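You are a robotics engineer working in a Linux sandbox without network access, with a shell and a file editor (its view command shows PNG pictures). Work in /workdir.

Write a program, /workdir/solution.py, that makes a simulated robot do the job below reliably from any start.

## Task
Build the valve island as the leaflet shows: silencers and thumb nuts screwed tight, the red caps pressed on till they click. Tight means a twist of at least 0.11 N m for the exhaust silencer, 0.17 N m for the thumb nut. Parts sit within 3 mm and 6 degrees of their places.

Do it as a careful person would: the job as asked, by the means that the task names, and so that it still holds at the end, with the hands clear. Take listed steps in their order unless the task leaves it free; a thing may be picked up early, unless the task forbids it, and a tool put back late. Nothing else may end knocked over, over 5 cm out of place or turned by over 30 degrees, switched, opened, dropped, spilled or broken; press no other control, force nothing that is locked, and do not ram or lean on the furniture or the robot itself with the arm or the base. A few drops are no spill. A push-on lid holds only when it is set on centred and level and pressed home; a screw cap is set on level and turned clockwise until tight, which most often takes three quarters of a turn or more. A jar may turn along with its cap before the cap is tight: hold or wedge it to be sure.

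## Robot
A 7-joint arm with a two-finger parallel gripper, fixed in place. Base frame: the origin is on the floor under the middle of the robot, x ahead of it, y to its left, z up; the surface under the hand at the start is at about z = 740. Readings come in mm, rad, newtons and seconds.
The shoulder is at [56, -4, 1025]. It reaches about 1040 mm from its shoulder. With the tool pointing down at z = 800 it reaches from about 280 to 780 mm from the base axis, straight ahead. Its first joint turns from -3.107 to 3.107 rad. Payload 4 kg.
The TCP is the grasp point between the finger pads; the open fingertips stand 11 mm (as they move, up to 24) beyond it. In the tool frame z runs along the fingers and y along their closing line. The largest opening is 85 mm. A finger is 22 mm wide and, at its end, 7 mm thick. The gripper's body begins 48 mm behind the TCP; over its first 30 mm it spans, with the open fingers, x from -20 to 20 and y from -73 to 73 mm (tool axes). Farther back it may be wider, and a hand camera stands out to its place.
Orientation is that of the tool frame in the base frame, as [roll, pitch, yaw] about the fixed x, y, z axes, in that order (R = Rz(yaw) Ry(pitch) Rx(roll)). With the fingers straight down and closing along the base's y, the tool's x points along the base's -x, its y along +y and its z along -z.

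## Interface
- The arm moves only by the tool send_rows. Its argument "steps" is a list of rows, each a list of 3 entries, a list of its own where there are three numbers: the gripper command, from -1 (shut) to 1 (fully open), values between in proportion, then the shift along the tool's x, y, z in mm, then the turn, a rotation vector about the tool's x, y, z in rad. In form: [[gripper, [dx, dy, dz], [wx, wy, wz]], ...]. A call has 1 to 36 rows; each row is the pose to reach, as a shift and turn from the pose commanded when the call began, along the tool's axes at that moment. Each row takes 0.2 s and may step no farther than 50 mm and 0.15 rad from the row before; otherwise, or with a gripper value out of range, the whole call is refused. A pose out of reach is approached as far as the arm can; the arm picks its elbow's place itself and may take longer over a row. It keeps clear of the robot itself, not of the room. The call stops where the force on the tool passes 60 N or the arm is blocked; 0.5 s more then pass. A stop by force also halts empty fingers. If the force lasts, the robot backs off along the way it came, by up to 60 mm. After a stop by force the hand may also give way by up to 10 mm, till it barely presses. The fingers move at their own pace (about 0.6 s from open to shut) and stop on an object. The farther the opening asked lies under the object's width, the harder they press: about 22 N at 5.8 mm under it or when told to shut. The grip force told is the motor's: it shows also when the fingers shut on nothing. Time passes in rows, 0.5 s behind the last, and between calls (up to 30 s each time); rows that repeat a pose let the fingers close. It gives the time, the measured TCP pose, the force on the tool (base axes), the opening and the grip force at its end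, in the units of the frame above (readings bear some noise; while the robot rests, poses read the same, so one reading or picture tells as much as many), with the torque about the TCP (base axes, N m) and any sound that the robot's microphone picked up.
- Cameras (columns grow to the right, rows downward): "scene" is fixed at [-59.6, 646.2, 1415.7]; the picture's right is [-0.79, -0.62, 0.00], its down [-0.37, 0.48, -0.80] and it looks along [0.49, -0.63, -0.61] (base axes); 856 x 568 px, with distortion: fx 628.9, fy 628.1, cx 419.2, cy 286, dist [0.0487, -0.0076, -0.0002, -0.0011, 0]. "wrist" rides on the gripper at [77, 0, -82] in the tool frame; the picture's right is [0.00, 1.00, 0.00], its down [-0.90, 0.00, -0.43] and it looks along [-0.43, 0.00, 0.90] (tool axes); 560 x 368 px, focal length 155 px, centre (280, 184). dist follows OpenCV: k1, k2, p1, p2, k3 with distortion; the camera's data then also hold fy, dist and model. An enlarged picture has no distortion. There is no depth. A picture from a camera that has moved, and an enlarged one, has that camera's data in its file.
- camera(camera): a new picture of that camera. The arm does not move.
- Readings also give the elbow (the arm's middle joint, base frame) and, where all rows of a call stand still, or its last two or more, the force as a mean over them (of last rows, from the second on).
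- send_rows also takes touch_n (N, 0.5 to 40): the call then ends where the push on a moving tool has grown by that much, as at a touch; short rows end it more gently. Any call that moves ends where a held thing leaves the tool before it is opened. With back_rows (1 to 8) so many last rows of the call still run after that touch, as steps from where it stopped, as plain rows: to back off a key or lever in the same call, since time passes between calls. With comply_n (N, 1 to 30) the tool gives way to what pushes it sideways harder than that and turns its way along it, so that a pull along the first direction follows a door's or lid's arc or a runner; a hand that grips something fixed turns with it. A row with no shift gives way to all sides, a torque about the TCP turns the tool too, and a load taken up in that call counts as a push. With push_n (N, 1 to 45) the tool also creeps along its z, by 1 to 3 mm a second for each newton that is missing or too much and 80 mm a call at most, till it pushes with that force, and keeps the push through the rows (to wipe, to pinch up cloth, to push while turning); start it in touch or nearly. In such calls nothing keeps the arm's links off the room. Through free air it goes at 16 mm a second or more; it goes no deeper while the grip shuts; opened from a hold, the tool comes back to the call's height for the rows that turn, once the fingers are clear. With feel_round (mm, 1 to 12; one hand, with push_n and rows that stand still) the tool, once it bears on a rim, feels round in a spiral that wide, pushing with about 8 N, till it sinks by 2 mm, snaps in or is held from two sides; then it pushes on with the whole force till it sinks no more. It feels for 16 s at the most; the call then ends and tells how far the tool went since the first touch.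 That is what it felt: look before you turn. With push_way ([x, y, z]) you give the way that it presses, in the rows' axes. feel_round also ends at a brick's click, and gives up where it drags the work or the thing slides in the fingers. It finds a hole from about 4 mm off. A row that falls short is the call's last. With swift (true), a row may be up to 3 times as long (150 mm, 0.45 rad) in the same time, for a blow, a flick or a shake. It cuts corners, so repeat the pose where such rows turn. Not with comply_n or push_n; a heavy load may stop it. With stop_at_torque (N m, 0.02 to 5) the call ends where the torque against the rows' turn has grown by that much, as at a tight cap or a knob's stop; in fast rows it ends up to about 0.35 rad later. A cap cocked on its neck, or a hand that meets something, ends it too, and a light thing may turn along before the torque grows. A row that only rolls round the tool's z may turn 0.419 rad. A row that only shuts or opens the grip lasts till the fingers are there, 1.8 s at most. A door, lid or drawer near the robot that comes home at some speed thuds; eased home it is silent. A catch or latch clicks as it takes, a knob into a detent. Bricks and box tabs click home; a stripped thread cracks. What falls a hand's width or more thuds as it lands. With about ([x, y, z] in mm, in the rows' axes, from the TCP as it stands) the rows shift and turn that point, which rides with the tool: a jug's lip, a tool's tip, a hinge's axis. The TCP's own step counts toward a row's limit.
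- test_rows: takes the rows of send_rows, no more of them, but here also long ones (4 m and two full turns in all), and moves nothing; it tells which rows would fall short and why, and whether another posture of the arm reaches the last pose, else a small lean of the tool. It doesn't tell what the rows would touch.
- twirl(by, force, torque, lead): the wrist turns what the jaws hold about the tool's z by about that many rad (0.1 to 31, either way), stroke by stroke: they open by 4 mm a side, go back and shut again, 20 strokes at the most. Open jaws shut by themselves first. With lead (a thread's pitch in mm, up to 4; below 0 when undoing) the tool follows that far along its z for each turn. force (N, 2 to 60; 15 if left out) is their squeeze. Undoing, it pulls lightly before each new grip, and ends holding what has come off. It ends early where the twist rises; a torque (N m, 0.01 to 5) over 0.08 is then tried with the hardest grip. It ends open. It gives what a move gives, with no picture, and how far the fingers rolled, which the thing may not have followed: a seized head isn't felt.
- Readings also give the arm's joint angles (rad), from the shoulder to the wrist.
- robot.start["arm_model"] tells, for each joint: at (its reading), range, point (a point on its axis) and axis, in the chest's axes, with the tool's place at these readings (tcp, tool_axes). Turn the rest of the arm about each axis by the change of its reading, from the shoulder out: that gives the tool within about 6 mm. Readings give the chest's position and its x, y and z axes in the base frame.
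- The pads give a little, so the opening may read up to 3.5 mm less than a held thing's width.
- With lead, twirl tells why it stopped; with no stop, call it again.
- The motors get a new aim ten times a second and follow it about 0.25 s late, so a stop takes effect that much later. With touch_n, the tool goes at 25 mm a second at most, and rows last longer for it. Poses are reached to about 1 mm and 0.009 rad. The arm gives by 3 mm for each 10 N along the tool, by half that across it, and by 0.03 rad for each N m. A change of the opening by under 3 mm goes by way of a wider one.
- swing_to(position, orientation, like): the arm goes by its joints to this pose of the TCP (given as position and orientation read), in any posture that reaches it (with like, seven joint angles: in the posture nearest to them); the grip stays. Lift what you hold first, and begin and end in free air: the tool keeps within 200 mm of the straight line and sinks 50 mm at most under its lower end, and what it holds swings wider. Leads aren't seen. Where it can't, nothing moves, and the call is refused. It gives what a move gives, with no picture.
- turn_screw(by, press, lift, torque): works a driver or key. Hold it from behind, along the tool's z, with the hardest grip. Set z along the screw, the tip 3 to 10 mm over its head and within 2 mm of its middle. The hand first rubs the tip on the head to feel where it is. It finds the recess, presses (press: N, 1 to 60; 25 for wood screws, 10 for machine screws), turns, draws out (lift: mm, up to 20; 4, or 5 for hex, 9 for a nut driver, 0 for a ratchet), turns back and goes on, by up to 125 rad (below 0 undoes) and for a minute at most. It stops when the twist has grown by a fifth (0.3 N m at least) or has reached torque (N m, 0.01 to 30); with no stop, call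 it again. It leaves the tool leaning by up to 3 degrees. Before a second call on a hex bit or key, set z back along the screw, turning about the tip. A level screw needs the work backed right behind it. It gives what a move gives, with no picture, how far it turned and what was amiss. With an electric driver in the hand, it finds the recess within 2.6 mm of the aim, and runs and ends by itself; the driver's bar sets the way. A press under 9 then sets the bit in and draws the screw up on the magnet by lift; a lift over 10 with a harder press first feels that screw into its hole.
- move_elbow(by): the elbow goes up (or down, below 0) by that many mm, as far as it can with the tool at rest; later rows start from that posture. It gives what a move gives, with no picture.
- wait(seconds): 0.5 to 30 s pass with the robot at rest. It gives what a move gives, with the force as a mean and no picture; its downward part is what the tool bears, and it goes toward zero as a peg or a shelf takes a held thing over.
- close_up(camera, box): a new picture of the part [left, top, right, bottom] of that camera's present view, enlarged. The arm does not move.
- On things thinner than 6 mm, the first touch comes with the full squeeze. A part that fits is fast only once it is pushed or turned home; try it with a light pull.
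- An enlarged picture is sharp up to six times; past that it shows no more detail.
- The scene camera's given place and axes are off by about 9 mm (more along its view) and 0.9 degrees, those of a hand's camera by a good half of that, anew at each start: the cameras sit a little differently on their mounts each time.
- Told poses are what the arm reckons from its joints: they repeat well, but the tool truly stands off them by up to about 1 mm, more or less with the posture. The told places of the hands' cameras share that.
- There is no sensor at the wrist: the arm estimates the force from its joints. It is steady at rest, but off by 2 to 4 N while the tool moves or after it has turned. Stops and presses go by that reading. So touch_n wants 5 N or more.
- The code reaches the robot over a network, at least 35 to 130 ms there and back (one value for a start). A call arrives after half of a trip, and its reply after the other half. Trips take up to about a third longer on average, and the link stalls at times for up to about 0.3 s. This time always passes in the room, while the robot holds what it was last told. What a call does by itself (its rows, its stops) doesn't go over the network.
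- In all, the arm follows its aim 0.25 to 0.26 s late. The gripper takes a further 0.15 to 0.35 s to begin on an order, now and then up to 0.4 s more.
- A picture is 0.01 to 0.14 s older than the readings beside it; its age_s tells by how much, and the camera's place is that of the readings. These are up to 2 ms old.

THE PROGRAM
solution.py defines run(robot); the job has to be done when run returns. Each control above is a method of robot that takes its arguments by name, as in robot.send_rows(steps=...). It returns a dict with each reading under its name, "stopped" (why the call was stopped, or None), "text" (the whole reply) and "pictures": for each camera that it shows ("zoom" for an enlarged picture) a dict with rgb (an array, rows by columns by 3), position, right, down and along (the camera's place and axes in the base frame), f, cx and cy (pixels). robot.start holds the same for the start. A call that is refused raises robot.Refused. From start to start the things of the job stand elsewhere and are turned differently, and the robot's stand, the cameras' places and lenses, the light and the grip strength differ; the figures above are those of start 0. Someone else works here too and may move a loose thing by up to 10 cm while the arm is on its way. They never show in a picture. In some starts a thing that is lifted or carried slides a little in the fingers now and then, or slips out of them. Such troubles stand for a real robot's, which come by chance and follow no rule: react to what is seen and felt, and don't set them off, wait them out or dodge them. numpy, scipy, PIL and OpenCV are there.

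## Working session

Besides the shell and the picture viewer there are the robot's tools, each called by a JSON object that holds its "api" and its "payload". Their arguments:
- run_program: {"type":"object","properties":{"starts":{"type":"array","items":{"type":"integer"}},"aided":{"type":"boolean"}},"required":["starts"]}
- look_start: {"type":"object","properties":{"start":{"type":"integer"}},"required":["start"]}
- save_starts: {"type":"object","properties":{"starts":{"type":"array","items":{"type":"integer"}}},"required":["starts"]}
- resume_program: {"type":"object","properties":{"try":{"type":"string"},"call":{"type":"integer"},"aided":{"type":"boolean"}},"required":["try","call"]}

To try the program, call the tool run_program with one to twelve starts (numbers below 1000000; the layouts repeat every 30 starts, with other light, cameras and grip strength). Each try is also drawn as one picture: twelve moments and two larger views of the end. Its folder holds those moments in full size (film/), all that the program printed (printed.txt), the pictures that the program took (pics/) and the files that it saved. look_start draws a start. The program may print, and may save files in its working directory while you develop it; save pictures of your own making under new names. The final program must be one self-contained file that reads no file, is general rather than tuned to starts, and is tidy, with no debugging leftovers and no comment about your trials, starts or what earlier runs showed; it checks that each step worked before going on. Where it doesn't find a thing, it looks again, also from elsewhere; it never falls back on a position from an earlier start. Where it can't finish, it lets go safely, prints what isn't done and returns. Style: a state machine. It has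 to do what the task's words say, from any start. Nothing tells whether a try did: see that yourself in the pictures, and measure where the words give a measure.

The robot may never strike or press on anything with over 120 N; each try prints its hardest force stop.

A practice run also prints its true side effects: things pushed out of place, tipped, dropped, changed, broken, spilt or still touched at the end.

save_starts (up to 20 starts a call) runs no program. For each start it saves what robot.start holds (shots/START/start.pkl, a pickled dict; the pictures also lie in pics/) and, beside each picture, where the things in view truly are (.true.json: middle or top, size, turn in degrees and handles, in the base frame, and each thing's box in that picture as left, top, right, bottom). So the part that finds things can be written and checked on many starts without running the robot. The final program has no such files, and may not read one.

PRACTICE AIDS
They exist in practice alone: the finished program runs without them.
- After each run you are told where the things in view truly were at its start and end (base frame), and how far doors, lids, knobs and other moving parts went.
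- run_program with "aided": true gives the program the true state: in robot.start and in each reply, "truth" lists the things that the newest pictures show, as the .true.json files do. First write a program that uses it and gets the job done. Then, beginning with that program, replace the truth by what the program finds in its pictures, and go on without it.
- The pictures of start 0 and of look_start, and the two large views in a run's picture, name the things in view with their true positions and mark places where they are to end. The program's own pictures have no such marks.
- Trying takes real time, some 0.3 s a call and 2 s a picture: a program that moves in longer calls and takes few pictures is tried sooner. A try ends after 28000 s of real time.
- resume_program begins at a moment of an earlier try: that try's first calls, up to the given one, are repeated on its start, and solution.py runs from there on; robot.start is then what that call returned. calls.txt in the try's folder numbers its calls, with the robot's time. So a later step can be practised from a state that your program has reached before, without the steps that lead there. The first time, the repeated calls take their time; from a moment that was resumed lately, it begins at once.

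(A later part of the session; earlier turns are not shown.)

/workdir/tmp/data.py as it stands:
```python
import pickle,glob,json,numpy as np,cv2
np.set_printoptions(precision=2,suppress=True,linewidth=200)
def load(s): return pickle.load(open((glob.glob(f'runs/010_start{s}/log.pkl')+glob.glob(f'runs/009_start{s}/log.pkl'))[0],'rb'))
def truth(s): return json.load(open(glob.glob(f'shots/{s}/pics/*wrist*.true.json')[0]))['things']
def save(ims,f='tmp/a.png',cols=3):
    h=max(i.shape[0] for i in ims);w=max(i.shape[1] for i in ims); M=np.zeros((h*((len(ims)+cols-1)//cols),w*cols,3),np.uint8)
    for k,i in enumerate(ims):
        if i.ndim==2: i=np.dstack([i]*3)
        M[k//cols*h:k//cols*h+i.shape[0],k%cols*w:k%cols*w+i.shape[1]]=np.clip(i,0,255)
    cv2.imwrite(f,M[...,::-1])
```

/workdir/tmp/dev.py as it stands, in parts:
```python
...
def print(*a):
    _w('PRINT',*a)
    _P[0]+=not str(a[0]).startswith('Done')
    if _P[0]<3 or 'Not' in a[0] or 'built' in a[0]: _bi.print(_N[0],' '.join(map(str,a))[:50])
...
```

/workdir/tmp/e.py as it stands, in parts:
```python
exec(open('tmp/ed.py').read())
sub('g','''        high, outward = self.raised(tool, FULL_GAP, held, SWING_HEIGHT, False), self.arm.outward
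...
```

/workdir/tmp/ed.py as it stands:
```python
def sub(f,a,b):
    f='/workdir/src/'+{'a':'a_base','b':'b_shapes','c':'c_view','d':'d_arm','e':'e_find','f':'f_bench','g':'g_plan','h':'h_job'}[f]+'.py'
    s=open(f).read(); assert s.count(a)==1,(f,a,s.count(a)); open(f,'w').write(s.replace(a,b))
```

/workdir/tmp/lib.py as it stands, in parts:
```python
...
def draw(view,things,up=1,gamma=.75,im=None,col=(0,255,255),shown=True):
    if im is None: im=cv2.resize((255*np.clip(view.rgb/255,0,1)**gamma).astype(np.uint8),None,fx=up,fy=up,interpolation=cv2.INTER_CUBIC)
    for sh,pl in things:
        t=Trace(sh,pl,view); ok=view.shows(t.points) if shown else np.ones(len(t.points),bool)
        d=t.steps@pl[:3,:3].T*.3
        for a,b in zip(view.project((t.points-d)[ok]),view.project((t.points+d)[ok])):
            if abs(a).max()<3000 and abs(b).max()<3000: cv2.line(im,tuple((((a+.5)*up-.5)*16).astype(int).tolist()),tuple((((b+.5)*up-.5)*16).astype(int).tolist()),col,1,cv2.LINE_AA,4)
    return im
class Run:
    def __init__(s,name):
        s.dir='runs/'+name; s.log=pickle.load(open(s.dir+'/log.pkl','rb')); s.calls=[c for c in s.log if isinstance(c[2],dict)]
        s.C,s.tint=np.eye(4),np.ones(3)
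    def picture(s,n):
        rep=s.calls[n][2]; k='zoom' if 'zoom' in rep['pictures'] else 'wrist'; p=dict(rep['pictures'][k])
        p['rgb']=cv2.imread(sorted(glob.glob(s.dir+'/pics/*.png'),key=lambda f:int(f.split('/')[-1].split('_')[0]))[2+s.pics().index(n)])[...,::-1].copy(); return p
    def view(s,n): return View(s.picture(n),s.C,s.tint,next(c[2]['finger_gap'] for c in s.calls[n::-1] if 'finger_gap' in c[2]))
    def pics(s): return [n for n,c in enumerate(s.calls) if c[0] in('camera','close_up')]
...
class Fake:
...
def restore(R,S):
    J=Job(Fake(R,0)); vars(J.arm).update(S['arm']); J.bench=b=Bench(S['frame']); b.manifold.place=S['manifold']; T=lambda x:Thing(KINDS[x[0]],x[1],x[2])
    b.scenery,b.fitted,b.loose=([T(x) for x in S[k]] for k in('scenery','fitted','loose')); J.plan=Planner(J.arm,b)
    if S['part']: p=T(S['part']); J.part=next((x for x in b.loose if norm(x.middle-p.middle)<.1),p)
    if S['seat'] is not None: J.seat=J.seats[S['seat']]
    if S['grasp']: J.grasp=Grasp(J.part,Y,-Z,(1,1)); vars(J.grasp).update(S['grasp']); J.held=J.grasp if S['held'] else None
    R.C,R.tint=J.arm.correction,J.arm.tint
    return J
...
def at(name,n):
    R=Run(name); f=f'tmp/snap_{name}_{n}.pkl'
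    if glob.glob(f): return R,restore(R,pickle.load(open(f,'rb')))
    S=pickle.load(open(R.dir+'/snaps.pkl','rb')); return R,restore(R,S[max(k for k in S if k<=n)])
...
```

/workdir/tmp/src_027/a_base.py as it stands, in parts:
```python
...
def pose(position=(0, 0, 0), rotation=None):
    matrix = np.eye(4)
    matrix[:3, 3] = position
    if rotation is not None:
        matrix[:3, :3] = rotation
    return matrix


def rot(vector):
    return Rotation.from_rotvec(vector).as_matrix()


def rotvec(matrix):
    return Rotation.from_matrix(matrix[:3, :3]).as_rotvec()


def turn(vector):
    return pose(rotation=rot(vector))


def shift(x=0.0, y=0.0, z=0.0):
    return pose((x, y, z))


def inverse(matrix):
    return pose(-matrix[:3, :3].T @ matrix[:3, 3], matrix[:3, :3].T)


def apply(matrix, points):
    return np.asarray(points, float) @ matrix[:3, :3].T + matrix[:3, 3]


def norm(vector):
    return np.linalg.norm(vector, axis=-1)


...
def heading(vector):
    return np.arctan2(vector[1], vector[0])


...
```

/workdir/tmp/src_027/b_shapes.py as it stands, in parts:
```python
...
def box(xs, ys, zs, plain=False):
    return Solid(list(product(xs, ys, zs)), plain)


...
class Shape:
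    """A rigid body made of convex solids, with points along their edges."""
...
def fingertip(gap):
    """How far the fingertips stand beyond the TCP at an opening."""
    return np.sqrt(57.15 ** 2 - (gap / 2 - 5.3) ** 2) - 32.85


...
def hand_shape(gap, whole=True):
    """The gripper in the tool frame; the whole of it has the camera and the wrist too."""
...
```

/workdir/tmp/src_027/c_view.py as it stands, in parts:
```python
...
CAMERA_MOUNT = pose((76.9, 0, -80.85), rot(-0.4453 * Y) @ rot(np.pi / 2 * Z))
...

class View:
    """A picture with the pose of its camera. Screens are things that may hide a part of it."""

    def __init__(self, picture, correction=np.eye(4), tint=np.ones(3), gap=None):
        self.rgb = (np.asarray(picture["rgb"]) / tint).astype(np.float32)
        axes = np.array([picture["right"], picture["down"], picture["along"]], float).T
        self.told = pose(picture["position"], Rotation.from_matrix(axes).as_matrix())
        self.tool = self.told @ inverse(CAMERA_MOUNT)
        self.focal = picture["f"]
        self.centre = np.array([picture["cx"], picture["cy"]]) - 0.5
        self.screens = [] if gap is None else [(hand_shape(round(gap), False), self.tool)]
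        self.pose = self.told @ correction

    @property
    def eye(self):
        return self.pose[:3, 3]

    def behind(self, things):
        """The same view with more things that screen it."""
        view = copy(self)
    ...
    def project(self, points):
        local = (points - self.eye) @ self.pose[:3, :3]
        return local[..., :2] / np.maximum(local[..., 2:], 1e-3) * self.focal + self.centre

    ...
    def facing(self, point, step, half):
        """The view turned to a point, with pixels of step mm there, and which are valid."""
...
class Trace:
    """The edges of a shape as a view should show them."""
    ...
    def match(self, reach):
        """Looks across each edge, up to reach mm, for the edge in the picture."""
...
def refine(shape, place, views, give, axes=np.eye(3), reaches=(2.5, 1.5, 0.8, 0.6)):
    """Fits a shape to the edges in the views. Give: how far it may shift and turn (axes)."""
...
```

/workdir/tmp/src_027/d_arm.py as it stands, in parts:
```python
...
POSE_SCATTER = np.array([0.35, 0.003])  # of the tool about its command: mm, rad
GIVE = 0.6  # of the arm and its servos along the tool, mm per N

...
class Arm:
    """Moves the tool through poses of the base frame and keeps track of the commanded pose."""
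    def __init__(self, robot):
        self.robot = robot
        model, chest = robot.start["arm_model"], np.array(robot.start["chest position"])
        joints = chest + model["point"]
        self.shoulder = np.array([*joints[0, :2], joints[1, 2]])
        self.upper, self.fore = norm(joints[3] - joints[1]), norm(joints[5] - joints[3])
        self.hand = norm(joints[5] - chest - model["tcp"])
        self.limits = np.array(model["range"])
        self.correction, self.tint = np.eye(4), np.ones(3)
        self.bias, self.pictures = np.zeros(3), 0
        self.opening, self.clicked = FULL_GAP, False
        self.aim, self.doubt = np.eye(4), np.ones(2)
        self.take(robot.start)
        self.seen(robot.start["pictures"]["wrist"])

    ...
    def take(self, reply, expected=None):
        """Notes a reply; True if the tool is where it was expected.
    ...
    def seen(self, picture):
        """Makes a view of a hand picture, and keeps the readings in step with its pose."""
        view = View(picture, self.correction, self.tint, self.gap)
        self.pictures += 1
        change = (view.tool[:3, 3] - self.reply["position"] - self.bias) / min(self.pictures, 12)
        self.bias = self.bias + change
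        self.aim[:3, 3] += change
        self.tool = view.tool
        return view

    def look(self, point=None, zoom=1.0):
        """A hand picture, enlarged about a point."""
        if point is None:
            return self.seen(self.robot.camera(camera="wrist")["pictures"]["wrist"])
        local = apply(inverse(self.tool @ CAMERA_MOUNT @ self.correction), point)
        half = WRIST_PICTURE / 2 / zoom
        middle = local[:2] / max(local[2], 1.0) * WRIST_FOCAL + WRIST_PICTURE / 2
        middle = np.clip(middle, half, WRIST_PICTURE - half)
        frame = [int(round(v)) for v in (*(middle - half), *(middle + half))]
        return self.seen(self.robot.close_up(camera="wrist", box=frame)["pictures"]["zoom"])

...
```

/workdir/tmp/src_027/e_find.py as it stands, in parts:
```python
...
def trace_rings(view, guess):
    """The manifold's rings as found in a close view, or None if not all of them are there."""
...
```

View /workdir/tmp/a.png

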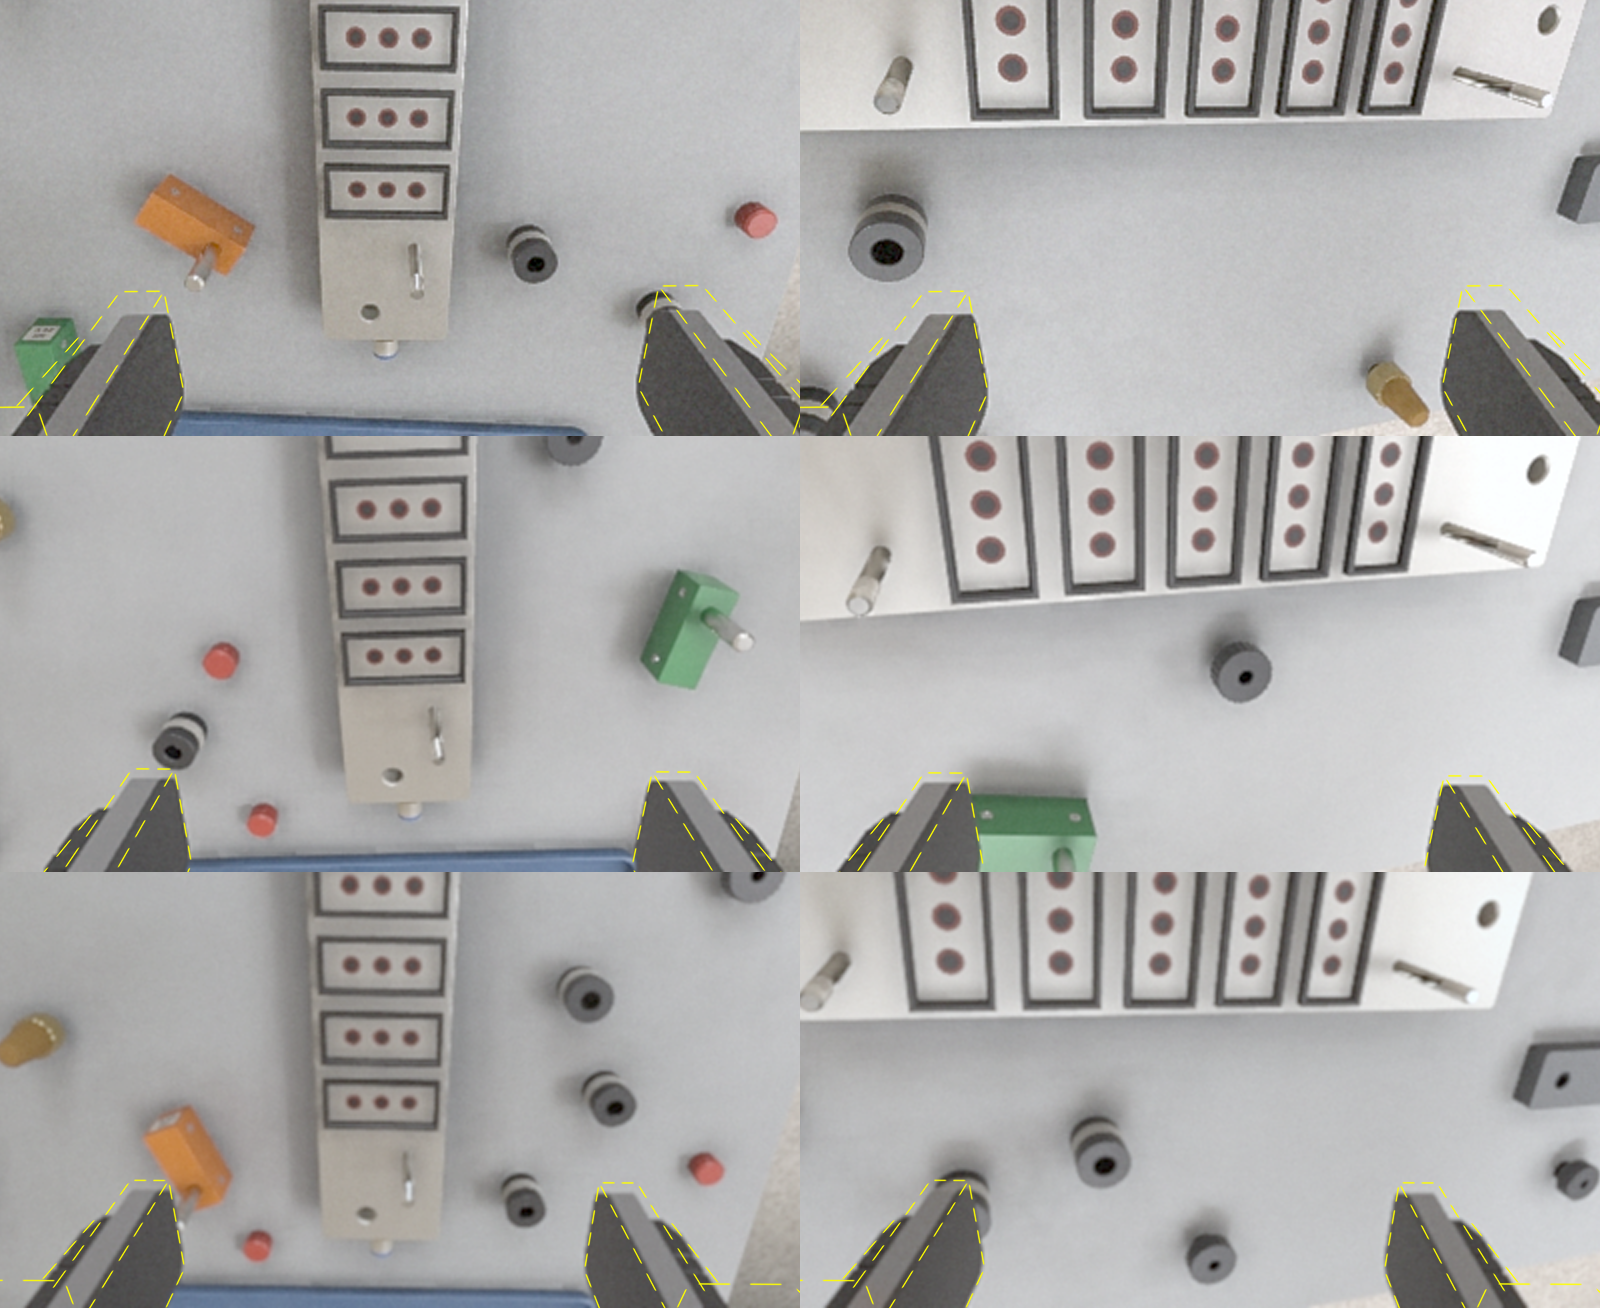

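```bash
cd /workdir; cat > tmp/t9.py <<'E'
exec(open('tmp/lib.py').read())
names=[f.split('/')[1] for f in sorted(glob.glob('runs/018_*/snaps.pkl')+glob.glob('runs/02[67]_*/snaps.pkl'))]
def calviews(nm):
    R,J=at(nm,60); P=[n for n in R.pics() if R.calls[n][0]=='close_up'][:5]
    V=[R.view(n) for n in P]
    return R,J,V
def intool(v):
    w=copy(v); w.pose=inverse(v.tool)@v.pose; w.screens=[]; return w
def pads(p):
    near,far,tip,inner,outer=p
    return Shape(*[box((far,near),(s*inner,s*outer),(tip-30,tip)) for s in(-1,1)],spacing=1)
if __name__=='__main__':
  D={nm:[intool(v) for v in calviews(nm)[2]] for nm in names}
  p=np.array([9.5,-11,fingertip(85),42.5,50.]); print(p)
  pl={nm:np.eye(4) for nm in names}
  for it in range(4):
    sh=pads(p); T={}
    for nm in names:
        pl[nm]=refine(sh,pl[nm],D[nm],(3,3,3,0,0,0.01),reaches=(4,2.5,1.5,.8,.6) if it==0 else (1,.6))
        T[nm]=[Trace(sh,pl[nm],v).match(1.0) for v in D[nm]]
    mean=np.mean([pl[nm][:3,3] for nm in names],axis=0)
    def moved(q,L):
        L=L.copy(); a=abs(L[:,1]); s=np.sign(L[:,1])
        L[:,0]=q[1]+(L[:,0]-p[1])/(p[0]-p[1])*(q[0]-q[1]); L[:,2]+=q[2]-p[2]; L[:,1]=s*(q[3]+(a-p[3])/(p[4]-p[3])*(q[4]-q[3])); return L
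    def res(q):
        out=[]
        for nm in names:
            P=pose(-mean)@pl[nm]
            for t in T[nm]: out.append(t.found*np.sum((t.view.project(apply(P,moved(q,t.local)))-t.targets)*t.normals,axis=1))
        return np.concatenate(out)
    r=least_squares(res,p,loss='soft_l1',f_scale=.5); p=r.x; print(it,mean.round(2),p.round(2),np.sqrt(np.mean(r.fun**2)))
    for nm in names: pl[nm]=pose(-mean)@pl[nm]
  for nm in names: print(nm,pl[nm][:3,3].round(1),rotvec(pl[nm]).round(3)[2],np.mean([ (t.found*(abs(t.offsets)<1)).sum()/t.shown.sum() for t in T[nm]]).round(2))
E
OMP_NUM_THREADS=1 python3 tmp/t9.py
```

```text
[  9.5  -11.    10.54  42.5   50.  ]
0 [ 0.18 -0.02  0.88] [  9.32 -11.21  11.9   42.84  50.28] 0.6763859049204233
1 [ 0.01 -0.03  0.28] [  9.29 -11.79  12.71  43.18  50.31] 0.6526843740545643
2 [ 0.05 -0.03  0.21] [  9.56 -11.95  13.06  43.28  50.1 ] 0.4076287121973887
3 [ 0.03 -0.03  0.04] [  9.64 -11.98  13.08  43.29  50.04] 0.342065687593347
018_start1 [ 0.4  0.3 -0.5] -0.006 0.73
018_start13 [ 0.2  0.  -0. ] -0.0 0.67
018_start14 [ 0.2 -0.   0. ] 0.001 0.66
018_start15 [ 0.3 -0.   0.4] -0.001 0.67
018_start16 [-0.1 -0.   0.2] 0.001 0.69
018_start17 [-0.  -0.   0.4] -0.002 0.71
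018_start18 [ 0.1  0.9 -1.5] 0.021 0.56
018_start32 [ 0.1 -0.1  0.3] 0.0 0.66
018_start38 [ 0.  -0.3  0.9] -0.002 0.71
018_start4 [ 0.4 -0.2  1.1] 0.006 0.71
018_start41 [0.2 0.1 0.1] 0.002 0.7
018_start5 [-0.3  0.4 -0.5] -0.005 0.72
026_start1023 [-0.1  0.   0.3] 0.001 0.66
026_start1030 [-0.3 -0.1  0.3] 0.002 0.77
026_start1032 [-0.6 -0.2  0.2] 0.008 0.63
026_start1050 [0.2 0.1 0.1] 0.0 0.73
026_start1059 [ 0.3 -0.  -3.6] 0.001 0.66
026_start1069 [-0.8 -0.1  1.1] 0.003 0.68
026_start1091 [ 0.3  0.  -0.6] 0.002 0.71
026_start1112 [ 0.1  0.1 -3.1] -0.002 0.51
026_start1115 [ 0.1 -0.2  0.5] 0.005 0.79
026_start1117 [-0.1  0.1  1.2] -0.0 0.67
026_start1125 [ 0.1  0.1 -0.1] -0.001 0.68
026_start96 [ 0.3 -0.   0.5] 0.003 0.63
027_start1069 [-0.5  0.1  1.3] -0.001 0.68
027_start120 [ 0.3 -0.3  0. ] 0.005 0.65
027_start122 [0.3 0.  0.4] -0.004 0.73
027_start124 [-0.7  0.   0.1] 0.007 0.46
027_start126 [-0.  -0.2  0.1] 0.001 0.73
027_start128 [ 0.1  0.  -0.1] -0.0 0.62
027_start130 [ 0.2 -0.   0.3] 0.002 0.7
027_start131 [ 0.2 -0.  -0.5] -0.001 0.6
027_start133 [-0.7 -0.1  0.2] 0.005 0.65
027_start135 [-0.1  0.   0.6] 0.002 0.61
027_start137 [-0.1 -0.4 -1.4] -0.026 0.58
027_start139 [ 0.  -0.2  1. ] 0.006 0.7
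```

```bash
cd /workdir; cat > tmp/t10.py <<'E'
__name__='x'; exec(open('tmp/t9.py').read())
ims=[]
sh=pads([9.5,-11,10.54,42.5,50])
for nm in ('027_start124','027_start137','018_start18','026_start1059','026_start1112','027_start126'):
    V=[intool(v) for v in calviews(nm)[2]]
    row=[]
    for s in(-1,1):
        F=[v.facing(np.array([0,s*46,2.]),0.15,130)[0] for v in V]
        f=F[0]; f.rgb=np.median([x.rgb for x in F],axis=0)
        ims.append(draw(f,[(sh,np.eye(4))],up=1.5,shown=False,col=(255,255,0),gamma=.5))
save(ims,cols=4)
E
OMP_NUM_THREADS=1 python3 tmp/t10.py
```

```text
(no output)
```

View /workdir/tmp/a.png

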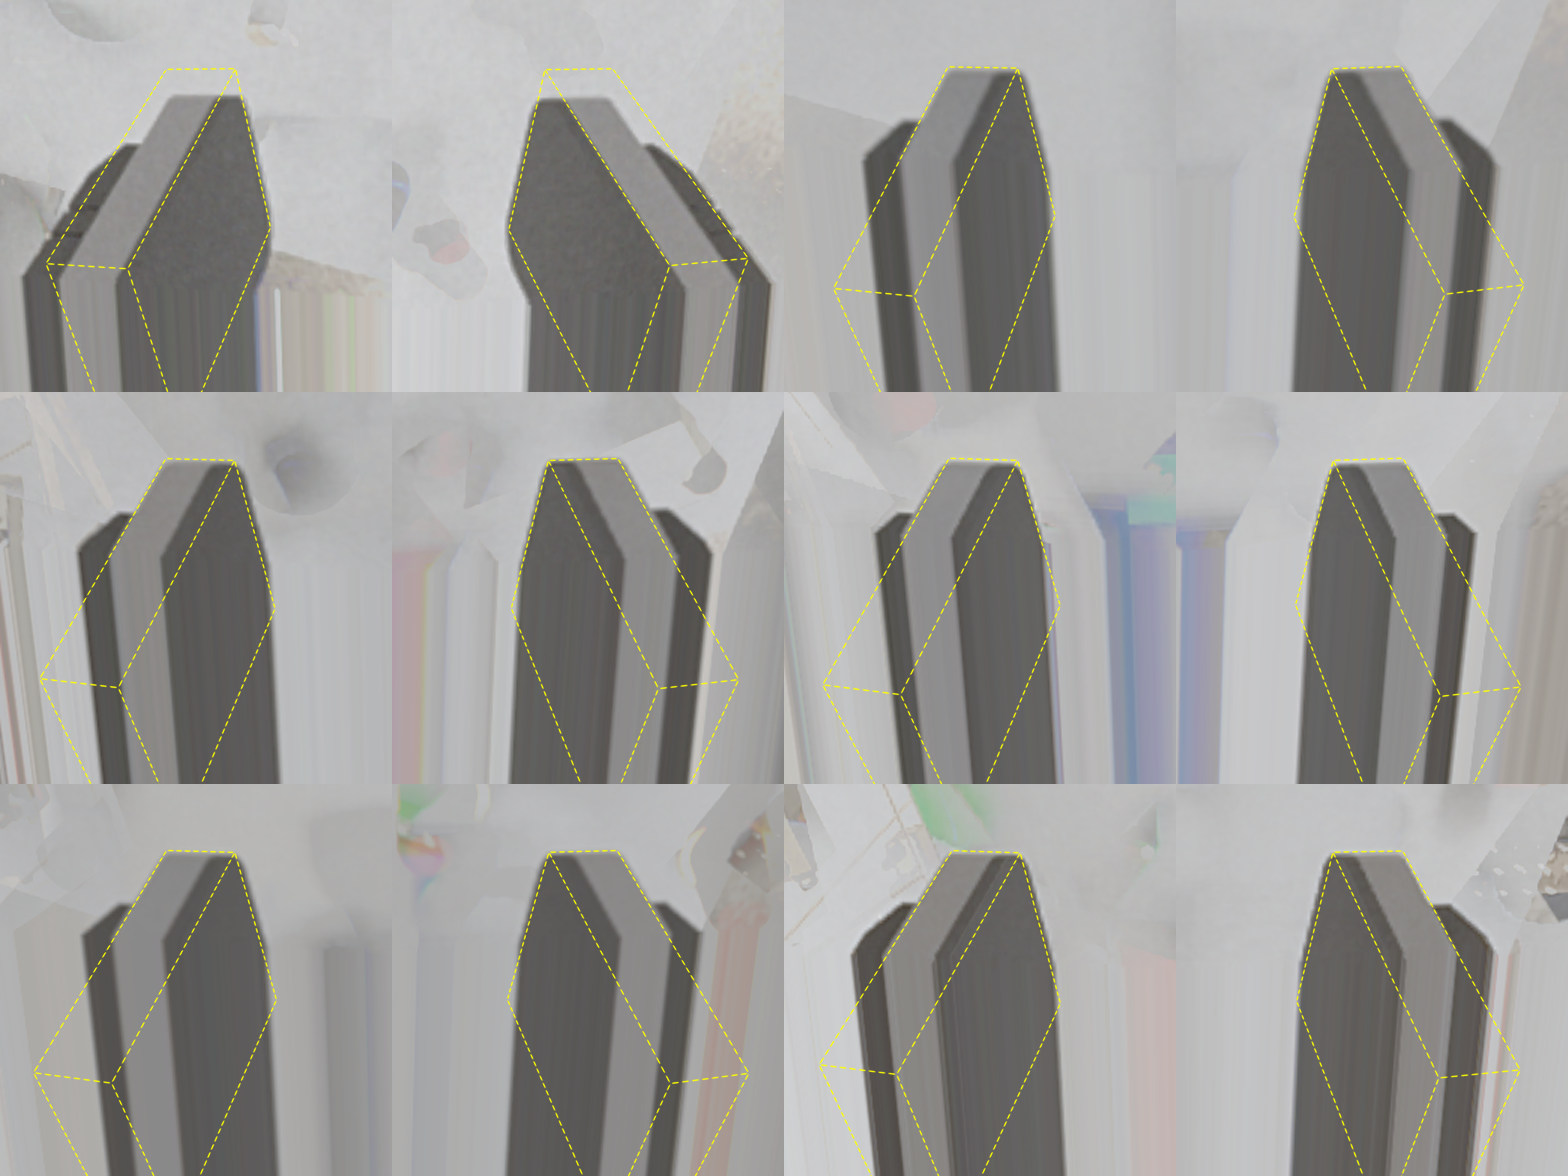

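```bash
cd /workdir; cat > tmp/t10.py <<'E'
__name__='x'; exec(open('tmp/t9.py').read())
def cal(traces,prior=5,give=.4):
    def small(numbers): return pose(numbers[:3], rot(numbers[3:6] / 400))
    def manifold(numbers): return shift(*numbers[6:9]) @ first @ turn(numbers[9] / 400 * Z)
    def misses(numbers):
        rows = [numbers[:6] / prior, numbers[10:] / give]
        for trace, error in zip(traces, numbers[10:].reshape(-1, 6)):
            view = copy(trace.view)
            view.pose = view.told @ small(numbers) @ small(error)
            rows.append(trace.found * trace.misses(manifold(numbers), view) / 0.4)
        return np.concatenate(rows)
    first = pose(traces[0].place[:3, 3], rot(heading(traces[0].place[:, 0]) * Z))
    r = least_squares(misses, np.zeros(10 + 6 * len(traces))); n=r.x
    cov=np.linalg.inv(r.jac.T@r.jac)
    print(prior,give,'cam',n[:6].round(1),'sd',np.sqrt(np.diag(cov))[:6].round(1),'z %.1f'%manifold(n)[2,3],'rms %.2f'%(np.sqrt(np.mean(r.fun[36:]**2))*.4),abs(n[10:]).max().round(2))
for nm in ('027_start124','027_start137','027_start133','026_start1069'):
    R,J,V=calviews(nm); R.C=np.eye(4); P=[n for n in R.pics() if R.calls[n][0]=='close_up'][:5]; V=[R.view(n) for n in P]
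    T=[trace_rings(v,J.bench.frame) for v in V]
    print(nm,[v.focal for v in V],[v.centre.round() for v in V][:2], R.calls[0][2]['pictures']['wrist'].get('f'),[ (inverse(R.view(n).tool)@pose(R.calls[n-1][2]['position']))[:3,3].round(1) for n in P][:2])
    for t in T: print('   ',t.place[:3,3].round(1),np.degrees(rotvec(t.place)).round(1),t.found.mean().round(2),t.offsets.std().round(2))
    cal(T); cal(T,50); cal(T,5,.1)
E
OMP_NUM_THREADS=1 python3 tmp/t10.py
```

```text
027_start124 [310.1, 310.1, 310.1, 310.1, 310.1] [array([278., 262.]), array([278., 264.])] 155.1 [array([-3.3, -0.6, -1.6]), array([-4.3, -1. , -2.1])]
    [415.5 313.1 769.1] [  0.3  -0.  -44.8] 1.0 0.2
    [415.  312.9 765.5] [  0.5  -0.  -45. ] 1.0 0.17
    [416.7 326.8 769.2] [  0.1   0.5 -44.8] 1.0 0.15
    [418.  326.  768.2] [  0.4   0.2 -44.9] 1.0 0.12
    [403.6 328.4 772.1] [ -0.2  -0.1 -44.8] 1.0 0.11
5 0.4 cam [-2.9  9.1  4.3  0.5  1.3  4.1] sd [0.4 0.4 0.7 0.4 1.1 2.2] z 768.9 rms 0.15 0.3
50 0.4 cam [-2.9  9.1  4.4  0.5  1.   4.8] sd [0.4 0.4 0.7 0.4 1.3 2.5] z 768.9 rms 0.15 0.31
5 0.1 cam [-3.1  9.   4.5  0.4  1.6  3.6] sd [0.2 0.2 0.2 0.3 0.9 1.8] z 768.7 rms 0.16 0.22
027_start137 [310.1, 310.1, 310.1, 310.1, 310.1] [array([280., 264.]), array([280., 264.])] 155.1 [array([ 0.1, -0.6, -0.4]), array([-0.7, -0.5, -0.4])]
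    [442.8 428.3 775.4] [  0.3   0.2 -45. ] 1.0 0.48
    [443.7 426.5 775. ] [  0.8   0.5 -45.2] 0.98 36113.18
    [440.5 423.6 774.5] [  0.4   0.2 -45. ] 1.0 0.34
    [442.4 422.2 774.6] [  0.9   0.5 -45. ] 1.0 0.34
    [446.8 421.  773.3] [ -0.6  -0.2 -44.8] 1.0 0.28
5 0.4 cam [-1.5 -3.9  3.1  1.7  4.   2. ] sd [0.4 0.4 0.7 0.4 1.1 2.1] z 770.0 rms 0.38 0.41
50 0.4 cam [-1.5 -3.9  3.2  1.7  4.   2. ] sd [0.4 0.4 0.7 0.4 1.2 2.3] z 769.9 rms 0.38 0.4
5 0.1 cam [-1.7 -4.1  2.9  1.4  4.6  0.9] sd [0.3 0.2 0.2 0.2 0.9 1.8] z 770.2 rms 0.38 0.16
027_start133 [310.1, 310.1, 310.1, 310.1, 310.1] [array([280., 262.]), array([278., 266.])] 155.1 [array([-0. , -0.6,  0.4]), array([-1.5, -0.4,  0.1])]
    [373.  358.6 759.1] [ -0.1   0.4 -45.4] 0.96 46772.3
    [370.3 361.5 759.9] [  0.1   0.6 -45.3] 0.93 51567.78
    [372.5 350.7 758.3] [  0.   -0.5 -45.4] 1.0 0.51
    [366.2 357.2 759.7] [  0.    0.1 -45.3] 1.0 0.54
    [370.4 353.5 757.8] [ -0.1  -0.  -45.3] 1.0 0.51
5 0.4 cam [  3.6   4.  -12.    2.5  -1.   -1.3] sd [0.4 0.5 0.7 0.5 1.1 2.2] z 770.6 rms 0.52 0.65
50 0.4 cam [  3.6   4.2 -12.3   2.5  -1.   -1.3] sd [0.5 0.5 0.7 0.5 1.3 2.5] z 770.9 rms 0.52 0.63
5 0.1 cam [  3.6   3.8 -12.7   1.7  -0.8  -2.2] sd [0.3 0.2 0.2 0.3 0.9 1.9] z 771.4 rms 0.52 0.18
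026_start1069 [310.1, 310.1, 310.1, 310.1, 310.1] [array([280., 262.]), array([278., 262.])] 155.1 [array([0.1, 0.8, 0.4]), array([-0.7,  0.3,  0.2])]
    [ 463.1 -105.6  764.6] [  0.1  -0.3 -90.5] 0.96 74925.24
    [ 463.2 -104.   766. ] [ -0.1   0.4 -90.3] 0.93 50567.12
    [ 458.3 -118.2  764.7] [  0.2  -1.1 -90.2] 1.0 0.54
    [ 458.1 -112.6  763. ] [  0.3  -0.5 -90.6] 1.0 0.54
    [ 468.6 -117.8  761.9] [ -0.1  -0.3 -90.5] 1.0 0.49
5 0.4 cam [-1.9 -4.5 -8.7 -1.1 -0.7 -4.2] sd [0.5 0.5 0.7 0.5 1.1 2.2] z 769.5 rms 0.52 0.74
50 0.4 cam [-2.  -4.5 -8.8 -1.2 -0.2 -5.2] sd [0.5 0.5 0.7 0.5 1.3 2.5] z 769.6 rms 0.52 0.74
5 0.1 cam [-2.1 -4.6 -9.2 -1.5 -0.4 -4.5] sd [0.3 0.2 0.2 0.3 0.9 1.9] z 770.0 rms 0.53 0.24
```

```bash
cd /workdir; cat > tmp/t10.py <<'E'
exec(open('tmp/lib.py').read())
names=[f.split('/')[1] for f in sorted(glob.glob('runs/018_*/snaps.pkl')+glob.glob('runs/02[67]_*/snaps.pkl'))]
for nm in names:
    R=Run(nm); A=[];B=[];W=[]
    for n in R.pics():
        p=list(R.calls[n][2]['pictures'].values())[0]
        rep=next(c[2] for c in R.calls[n::-1] if 'position' in c[2])
        axes=np.array([p['right'],p['down'],p['along']],float).T
        tool=pose(p['position'],Rotation.from_matrix(axes).as_matrix())@inverse(CAMERA_MOUNT)
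        Rm=Rotation.from_euler('xyz',rep['orientation']).as_matrix()
        A.append(np.c_[np.eye(3),Rm]); B.append(tool[:3,3]-rep['position']); W.append(rotvec(Rm.T@tool[:3,:3]))
    A=np.array(A).reshape(-1,6); B=np.array(B).ravel(); x=np.linalg.lstsq(A,B,rcond=None)[0]
    print(nm,'base',x[:3].round(1),'tool',x[3:].round(1),'rms %.2f'%np.std(B-A@x),'rot',(1e3*np.mean(W,axis=0)).round(1),(1e3*np.std(W,axis=0)).round(1))
E
OMP_NUM_THREADS=1 python3 tmp/t10.py; cat start0/pics/000_wrist.json
```

```text
018_start1 base [-0.2 -0.6 -0.6] tool [ 0.1 -0.1 -0.7] rms 0.23 rot [-0.4 -0.   0.8] [1.1 1.2 0.9]
018_start13 base [-0.6  0.4 -0.9] tool [ 0.1 -0.  -0.8] rms 0.24 rot [ 0.2 -0.6  0.3] [1.5 1.3 1. ]
018_start14 base [ 0.4 -0.1 -0.6] tool [ 0.1 -0.  -0.7] rms 0.20 rot [-0.   0.3  0.2] [0.8 0.8 0.9]
018_start15 base [-0.3  0.7 -1.1] tool [ 0.1  0.1 -0.8] rms 0.28 rot [ 0.1  0.6 -1. ] [1.  0.9 1.1]
018_start16 base [ 0.2 -0.6 -0.6] tool [ 0.  -0.1 -0.7] rms 0.27 rot [-0.9  0.5  1.3] [1.2 1.4 1.1]
018_start17 base [ 0.3  0.4 -0.8] tool [ 0.1 -0.1 -0.8] rms 0.24 rot [-0.4 -0.4  1.1] [1.2 1.1 1. ]
018_start18 base [-0.  -0.5 -0.7] tool [ 0.   0.  -0.7] rms 0.23 rot [ 0.4  0.5 -0.7] [0.9 0.9 1.6]
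018_start32 base [-0.7 -0.1 -0.8] tool [ 0.1  0.1 -0.6] rms 0.23 rot [ 0.6  0.9 -0.7] [1.2 1.2 1. ]
018_start38 base [-0.4 -0.7 -0.9] tool [ 0.1  0.1 -0.7] rms 0.24 rot [ 0.3 -0.2 -1. ] [1.3 1.  0.9]
018_start4 base [-0.4  0.4 -0.8] tool [ 0.   0.  -0.7] rms 0.21 rot [ 0.2  1.1 -0.6] [1.2 0.9 0.9]
018_start41 base [-0.2 -0.6 -0.8] tool [ 0.   0.1 -0.7] rms 0.20 rot [-0.   0.8 -0.8] [1.  0.9 1. ]
018_start5 base [ 0.6 -0.2 -0.5] tool [ 0.1 -0.1 -0.5] rms 0.22 rot [-1.2  1.4  0.8] [1.8 1.7 0.7]
026_start1023 base [ 0.4 -0.6 -1. ] tool [ 0.   0.1 -0.9] rms 0.25 rot [ 0.2 -0.1 -1.6] [1.5 1.2 0.9]
026_start1030 base [-0.1  0.7 -0.7] tool [ 0.  -0.  -0.6] rms 0.20 rot [ 0.5  0.9 -0. ] [0.9 1.  0.8]
026_start1032 base [ 0.5 -0.1 -0.8] tool [ 0.  -0.1 -0.8] rms 0.26 rot [-0.3 -0.2  1. ] [1.3 1.  1. ]
026_start1050 base [-0.5  0.2 -0.7] tool [-0.2 -0.   0.1] rms 0.21 rot [0.2 1.4 0.5] [1.4 1.1 0.9]
026_start1059 base [ 0.   0.7 -1. ] tool [ 0.1 -0.  -0.8] rms 0.26 rot [-0.1  1.3 -0. ] [1.2 1.3 1.1]
026_start1069 base [ 0.5 -0.3 -0.5] tool [ 0.1 -0.  -0.5] rms 0.22 rot [-0.1  0.8  0.8] [1.  0.9 0.7]
026_start1091 base [ 0.6  0.3 -0.7] tool [ 0.   0.1 -0.5] rms 0.22 rot [-0.   0.5 -0.5] [0.9 0.9 1.2]
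026_start1112 base [ 0.3 -0.7 -0.8] tool [ 0.1  0.  -0.7] rms 0.22 rot [-0.   0.4 -0.4] [1. 1. 1.]
026_start1115 base [-0.5 -0.2 -0.6] tool [ 0.1  0.  -0.4] rms 0.20 rot [ 0.8  0.9 -0.5] [1.1 1.2 0.9]
026_start1117 base [ 0.4 -0.3 -0.9] tool [ 0.1  0.1 -0.9] rms 0.24 rot [ 0.1  0.2 -0.9] [0.9 0.9 0.9]
026_start1125 base [ 0.3 -0.8 -0.9] tool [ 0.1 -0.  -0.7] rms 0.25 rot [-0.1 -0.3 -0.4] [1.4 1.1 1. ]
026_start96 base [-0.4  0.2 -0.8] tool [-0.  -0.1 -0.8] rms 0.25 rot [-0.2  0.6  0.5] [1.  1.1 1.2]
027_start1069 base [ 0.6 -0.3 -0.6] tool [ 0.1 -0.  -0.5] rms 0.23 rot [-0.   0.7  0.9] [1. 1. 1.]
027_start120 base [ 0.4  0.4 -0.6] tool [ 0.1 -0.1 -0.6] rms 0.23 rot [0.1 0.7 1.1] [0.8 0.8 0.8]
027_start122 base [ 0.5  0.1 -0.7] tool [ 0.  -0.  -0.8] rms 0.21 rot [0.5 0.5 0.7] [0.9 0.9 0.8]
027_start124 base [-0.6 -0.3 -0.8] tool [ 3.7 -0.   0.9] rms 0.25 rot [0.2 0.4 0.1] [1.  1.1 1. ]
027_start126 base [-0.4 -0.4 -0.9] tool [ 0.  -0.1 -0.8] rms 0.21 rot [0.3 0.3 1. ] [0.8 1.  0.9]
027_start128 base [ 0.7  0.2 -1.1] tool [ 0.1 -0.  -0.9] rms 0.25 rot [-0.5  0.8  1.1] [1.1 1.2 1.2]
027_start130 base [ 0.7 -0.2 -0.8] tool [ 0.   0.1 -0.6] rms 0.27 rot [ 0.4  0.5 -1.2] [1.3 1.1 1.1]
027_start131 base [ 0.5  0.4 -0.8] tool [ 0.  -0.  -0.8] rms 0.23 rot [0.4 1.3 0.3] [1.4 1.3 1.2]
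027_start133 base [ 0.  -0.5 -0.8] tool [ 0.   0.  -0.9] rms 0.28 rot [-0.7  0.5  0. ] [1.1 1.4 1.1]
027_start135 base [ 0.2 -0.7 -0.8] tool [ 0.   0.1 -0.6] rms 0.19 rot [ 0.2  0.7 -0.8] [1.  0.7 0.7]
027_start137 base [-0.2 -0.8 -0.9] tool [ 0.  -0.  -0.7] rms 0.27 rot [-1. -0.  0.] [1.3 1.2 1. ]
027_start139 base [ 0.6  0.2 -0.9] tool [ 0.   0.1 -0.8] rms 0.19 rot [ 0.5  0.4 -1.4] [1.1 1.  0.9]
{"position": [271.4, -301.0, 1149.6], "right": [-0.0018, 1.0, 0.0011], "down": [0.9025, 0.0012, 0.4306], "along": [0.4306, 0.0018, -0.9025], "f": 155.1, "cx": 280.0, "cy": 184.0, "age_s": 0.03}
```

```bash
cd /workdir; cat > tmp/t10.py <<'E'
exec(open('tmp/lib.py').read())
rows=[]
S=[(f.split('/')[1],pickle.load(open(f,'rb'))) for f in glob.glob('shots/*/start.pkl')]
S+=[(f.split('/')[1],pickle.load(open(f,'rb'))[0][2]) for f in glob.glob('runs/0*/log.pkl')]
for nm,s in S:
    try: p=s['pictures']['wrist']
    except Exception: continue
    axes=np.array([p['right'],p['down'],p['along']],float).T
    cam=pose(p['position'],Rotation.from_matrix(axes).as_matrix())
    T=pose(s['position'],Rotation.from_euler('xyz',s['orientation']).as_matrix())
    M=inverse(T)@cam; d=M[:3,3]-CAMERA_MOUNT[:3,3]; w=rotvec(M@inverse(CAMERA_MOUNT))
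    rows.append((norm(d),nm,d.round(1),w.round(3),p['f'],p['cx'],p['cy']))
rows.sort(key=lambda r:-r[0]); print(len(rows),len({r[1].split('start')[-1] for r in rows}))
for r in rows[:14]: print(*r[1:])
print(set(r[4:] for r in rows)); print(np.std([r[2] for r in rows[3:]],axis=0),np.std([r[3] for r in rows],axis=0),np.abs([r[3] for r in rows]).max(0))
print(S[0][1].keys()); print(S[0][1]['text'][:1500])
E
OMP_NUM_THREADS=1 python3 tmp/t10.py
```

```text
195 126
027_start124 [ 4.  -0.4  1.7] [ 0. -0.  0.] 155.1 280.0 184.0
1093 [ 2.1 -0.5  0.7] [0. 0. 0.] 155.1 280.0 184.0
020_start90 [1.2 0.  0.3] [ 0.  0. -0.] 155.1 280.0 184.0
1092 [-0.9 -0.4  0.7] [ 0. -0. -0.] 155.1 280.0 184.0
1083 [ 0.7 -0.4  0.9] [-0. -0.  0.] 155.1 280.0 184.0
9 [-0.6 -1.   0.2] [ 0.  0. -0.] 155.1 280.0 184.0
014_start9 [-0.6 -1.   0.2] [ 0.  0. -0.] 155.1 280.0 184.0
1096 [-1.  -0.3  0.3] [-0.  0. -0.] 155.1 280.0 184.0
1113 [ 0.1 -1.  -0.3] [-0.  0. -0.] 155.1 280.0 184.0
6 [-1.   0.2  0.1] [-0. -0. -0.] 155.1 280.0 184.0
014_start6 [-1.   0.2  0.1] [-0. -0. -0.] 155.1 280.0 184.0
012_start6 [-1.   0.2  0.1] [-0. -0. -0.] 155.1 280.0 184.0
1061 [ 1. -0.  0.] [-0.  0. -0.] 155.1 280.0 184.0
13 [0.5 0.8 0.2] [0. 0. 0.] 155.1 280.0 184.0
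{(155.1, 280.0, 184.0)}
[0.46 0.5  0.2 ] [0. 0. 0.] [0. 0. 0.]
dict_keys(['stopped', 'text', 'clock', 'position', 'orientation', 'contact_force', 'moment', 'finger_gap', 'finger_force', 'joint angles', 'elbow', 'chest position', 'chest axes', 'pictures', 'arm_model'])
clock: 0.0
position: [333.6, 316.4, 1011.5]
orientation: [3.142, 0.0, -3.141]
contact_force: [0.0, 0.0, 0.0]
moment: [0.0, 0.0, 0.0]
finger_gap: 85.3
finger_force: 0.0
joint angles: [0.855, 0.295, 0.0, 1.621, 0.0, 1.223, 2.288]
elbow: [144.0, 89.0, 1427.1]
chest position: [0.2, -0.2, 1024.8]
chest axes: [[1.0, 0.0, 0.0], [0.0, 1.0, 0.0], [0.0, 0.0, 1.0]]
```

```bash
cd /workdir; python3 - <<'E'
exec(open('tmp/ed.py').read())
sub('c','''class View:
    """A picture with the pose of its camera. Screens are things that may hide a part of it."""

    def __init__(self, picture, correction=np.eye(4), tint=np.ones(3), gap=None):
        self.rgb = (np.asarray(picture["rgb"]) / tint).astype(np.float32)
        axes = np.array([picture["right"], picture["down"], picture["along"]], float).T
        self.told = pose(picture["position"], Rotation.from_matrix(axes).as_matrix())
        self.tool = self.told @ inverse(CAMERA_MOUNT)
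        self.focal = picture["f"]
        self.centre = np.array([picture["cx"], picture["cy"]]) - 0.5
        self.screens = [] if gap is None else [(hand_shape(round(gap), False), self.tool)]
''','''def told_pose(picture):
    axes = np.array([picture["right"], picture["down"], picture["along"]], float).T
    return pose(picture["position"], Rotation.from_matrix(axes).as_matrix())


class View:
    """A hand picture with the pose of its camera. Screens are things that may hide a part of it."""

    def __init__(self, picture, mount, correction, tint, gap):
        self.rgb = (np.asarray(picture["rgb"]) / tint).astype(np.float32)
        self.told = told_pose(picture)
        self.tool = self.told @ inverse(mount)
        self.focal = picture["f"]
        self.centre = np.array([picture["cx"], picture["cy"]]) - 0.5
        self.screens = [(hand_shape(round(gap), False), self.tool)]
''')
sub('d','''        self.correction, self.tint = np.eye(4), np.ones(3)
        self.bias, self.pictures = np.zeros(3), 0
''','''        self.mount, self.correction, self.tint = CAMERA_MOUNT, np.eye(4), np.ones(3)
        self.bias, self.offsets = np.zeros(3), np.c_[np.diag(OFFSET_PRIORS), np.zeros(6)]
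''')
sub('d','''        """Makes a view of a hand picture, and keeps the readings in step with its pose."""
        view = View(picture, self.correction, self.tint, self.gap)
        self.pictures += 1
        change = (view.tool[:3, 3] - self.reply["position"] - self.bias) / min(self.pictures, 12)
        self.bias = self.bias + change
        self.aim[:3, 3] += change
        self.tool = view.tool
        return view
''','''        """Makes a view of a hand picture, and keeps the readings in step with its pose.

        What lies between the two is a bias of the readings and a shift of the camera's mount."""
        tool = told_pose(picture) @ inverse(CAMERA_MOUNT)
        self.offsets = np.vstack([self.offsets, np.c_[
            np.eye(3), tool[:3, :3], tool[:3, 3] - self.reply["position"]]])
        bias, moved = np.linalg.lstsq(self.offsets[:, :6], self.offsets[:, 6],
                                      rcond=None)[0].reshape(2, 3)
        self.aim[:3, 3] += bias - self.bias
        self.bias, self.mount = bias, pose(moved) @ CAMERA_MOUNT
        view = View(picture, self.mount, self.correction, self.tint, self.gap)
        self.tool = view.tool
        return view
''')
sub('d','self.tool @ CAMERA_MOUNT @ self.correction','self.tool @ self.mount @ self.correction')
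sub('d','''GIVE = 0.6''','''OFFSET_PRIORS = (0.5, 0.5, 10.0, 0.2, 0.2, 0.2)  # weights for a bias and a mount shift of zero
GIVE = 0.6''')
s=open('tmp/lib.py').read()
s=s.replace("View(s.picture(n),s.C,s.tint,","View(s.picture(n),s.mount,s.C,s.tint,").replace("s.C,s.tint=np.eye(4),np.ones(3)","s.C,s.tint,s.mount=np.eye(4),np.ones(3),CAMERA_MOUNT").replace("R.C,R.tint=J.arm.correction,J.arm.tint","R.C,R.tint,R.mount=J.arm.correction,J.arm.tint,J.arm.mount")
open('tmp/lib.py','w').write(s)
E
grep -n "View(" src/*.py tmp/data.py tmp/dev.py tmp/inject*.py
cat > tmp/t10.py <<'E'
exec(open('tmp/lib.py').read())
for nm in ('027_start124','027_start126','027_start133','026_start1050','018_start5'):
    R=Run(nm); arm=Arm(Fake(R,0)); k=0; out=[]
    for n,c in enumerate(R.calls[1:],1):
        if c[0] in('camera','close_up'):
            p=dict(list(c[2]['pictures'].values())[0],rgb=np.zeros((2,2,3))); v=arm.seen(p); k+=1
            if k in(1,6,18,40,150): out.append('%s %s'%(arm.bias.round(1),(arm.mount-CAMERA_MOUNT)[:3,3].round(1)))
        else: arm.take(c[2])
    print(nm,' | '.join(out))
R,J=at('027_start124',441); R.mount=pose((3.7,0,1.65))@CAMERA_MOUNT; v=R.view(440)
save([draw(v,[(hand_shape(23,False),v.tool)],up=2,shown=False,col=(255,255,0),gamma=.5)[120:620,260:860]])
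E
OMP_NUM_THREADS=1 python3 tmp/t10.py
```

```text
src/d_arm.py:68:        view = View(picture, self.mount, self.correction, self.tint, self.gap)
027_start124 [-0.5 -0.1 -0. ] [ 3.4 -0.4  1.7] | [-0.4 -0.5 -0. ] [3.6 0.  1.8] | [-0.6 -0.5 -0. ] [ 3.5 -0.1  1.7] | [-0.5 -0.4 -0. ] [ 3.6 -0.   1.7] | [-0.6 -0.4 -0. ] [3.7 0.  1.7]
027_start126 [-0.1 -0.1  0. ] [ 0.3 -0.4 -0.1] | [-0.3 -0.5 -0. ] [ 0.2  0.  -0. ] | [-0.5 -0.5 -0. ] [-0.1 -0.1  0.1] | [-0.5 -0.4 -0. ] [ 0.  -0.   0.1] | [-0.5 -0.5 -0. ] [ 0.1 -0.1  0. ]
027_start133 [ 0. -0.  0.] [-0.2 -0.2 -0.4] | [ 0.1 -0.5 -0. ] [ 0.1  0.1 -0.2] | [-0.  -0.5 -0. ] [ 0.   0.  -0.2] | [-0.  -0.6 -0. ] [ 0.1  0.  -0.1] | [-0.  -0.5 -0.1] [ 0.1  0.  -0.1]
026_start1050 [-0.5  0.1 -0. ] [-0.3  0.   0.8] | [-0.6  0.1 -0. ] [-0.2  0.   0.7] | [-0.7  0.1 -0. ] [-0.3  0.   0.8] | [-0.6  0.2 -0. ] [-0.2  0.   0.7] | [-0.6  0.3 -0. ] [-0.2 -0.   0.7]
018_start5 [ 0.1 -0.1  0. ] [-0.4 -0.3 -0. ] | [ 0.6 -0.4 -0. ] [ 0.1 -0.2 -0. ] | [ 0.6 -0.5 -0. ] [ 0.1 -0.1  0. ] | [ 0.6 -0.4 -0. ] [ 0.1 -0.1 -0. ] | [ 0.6 -0.2 -0. ] [ 0.1 -0.1 -0. ]
```

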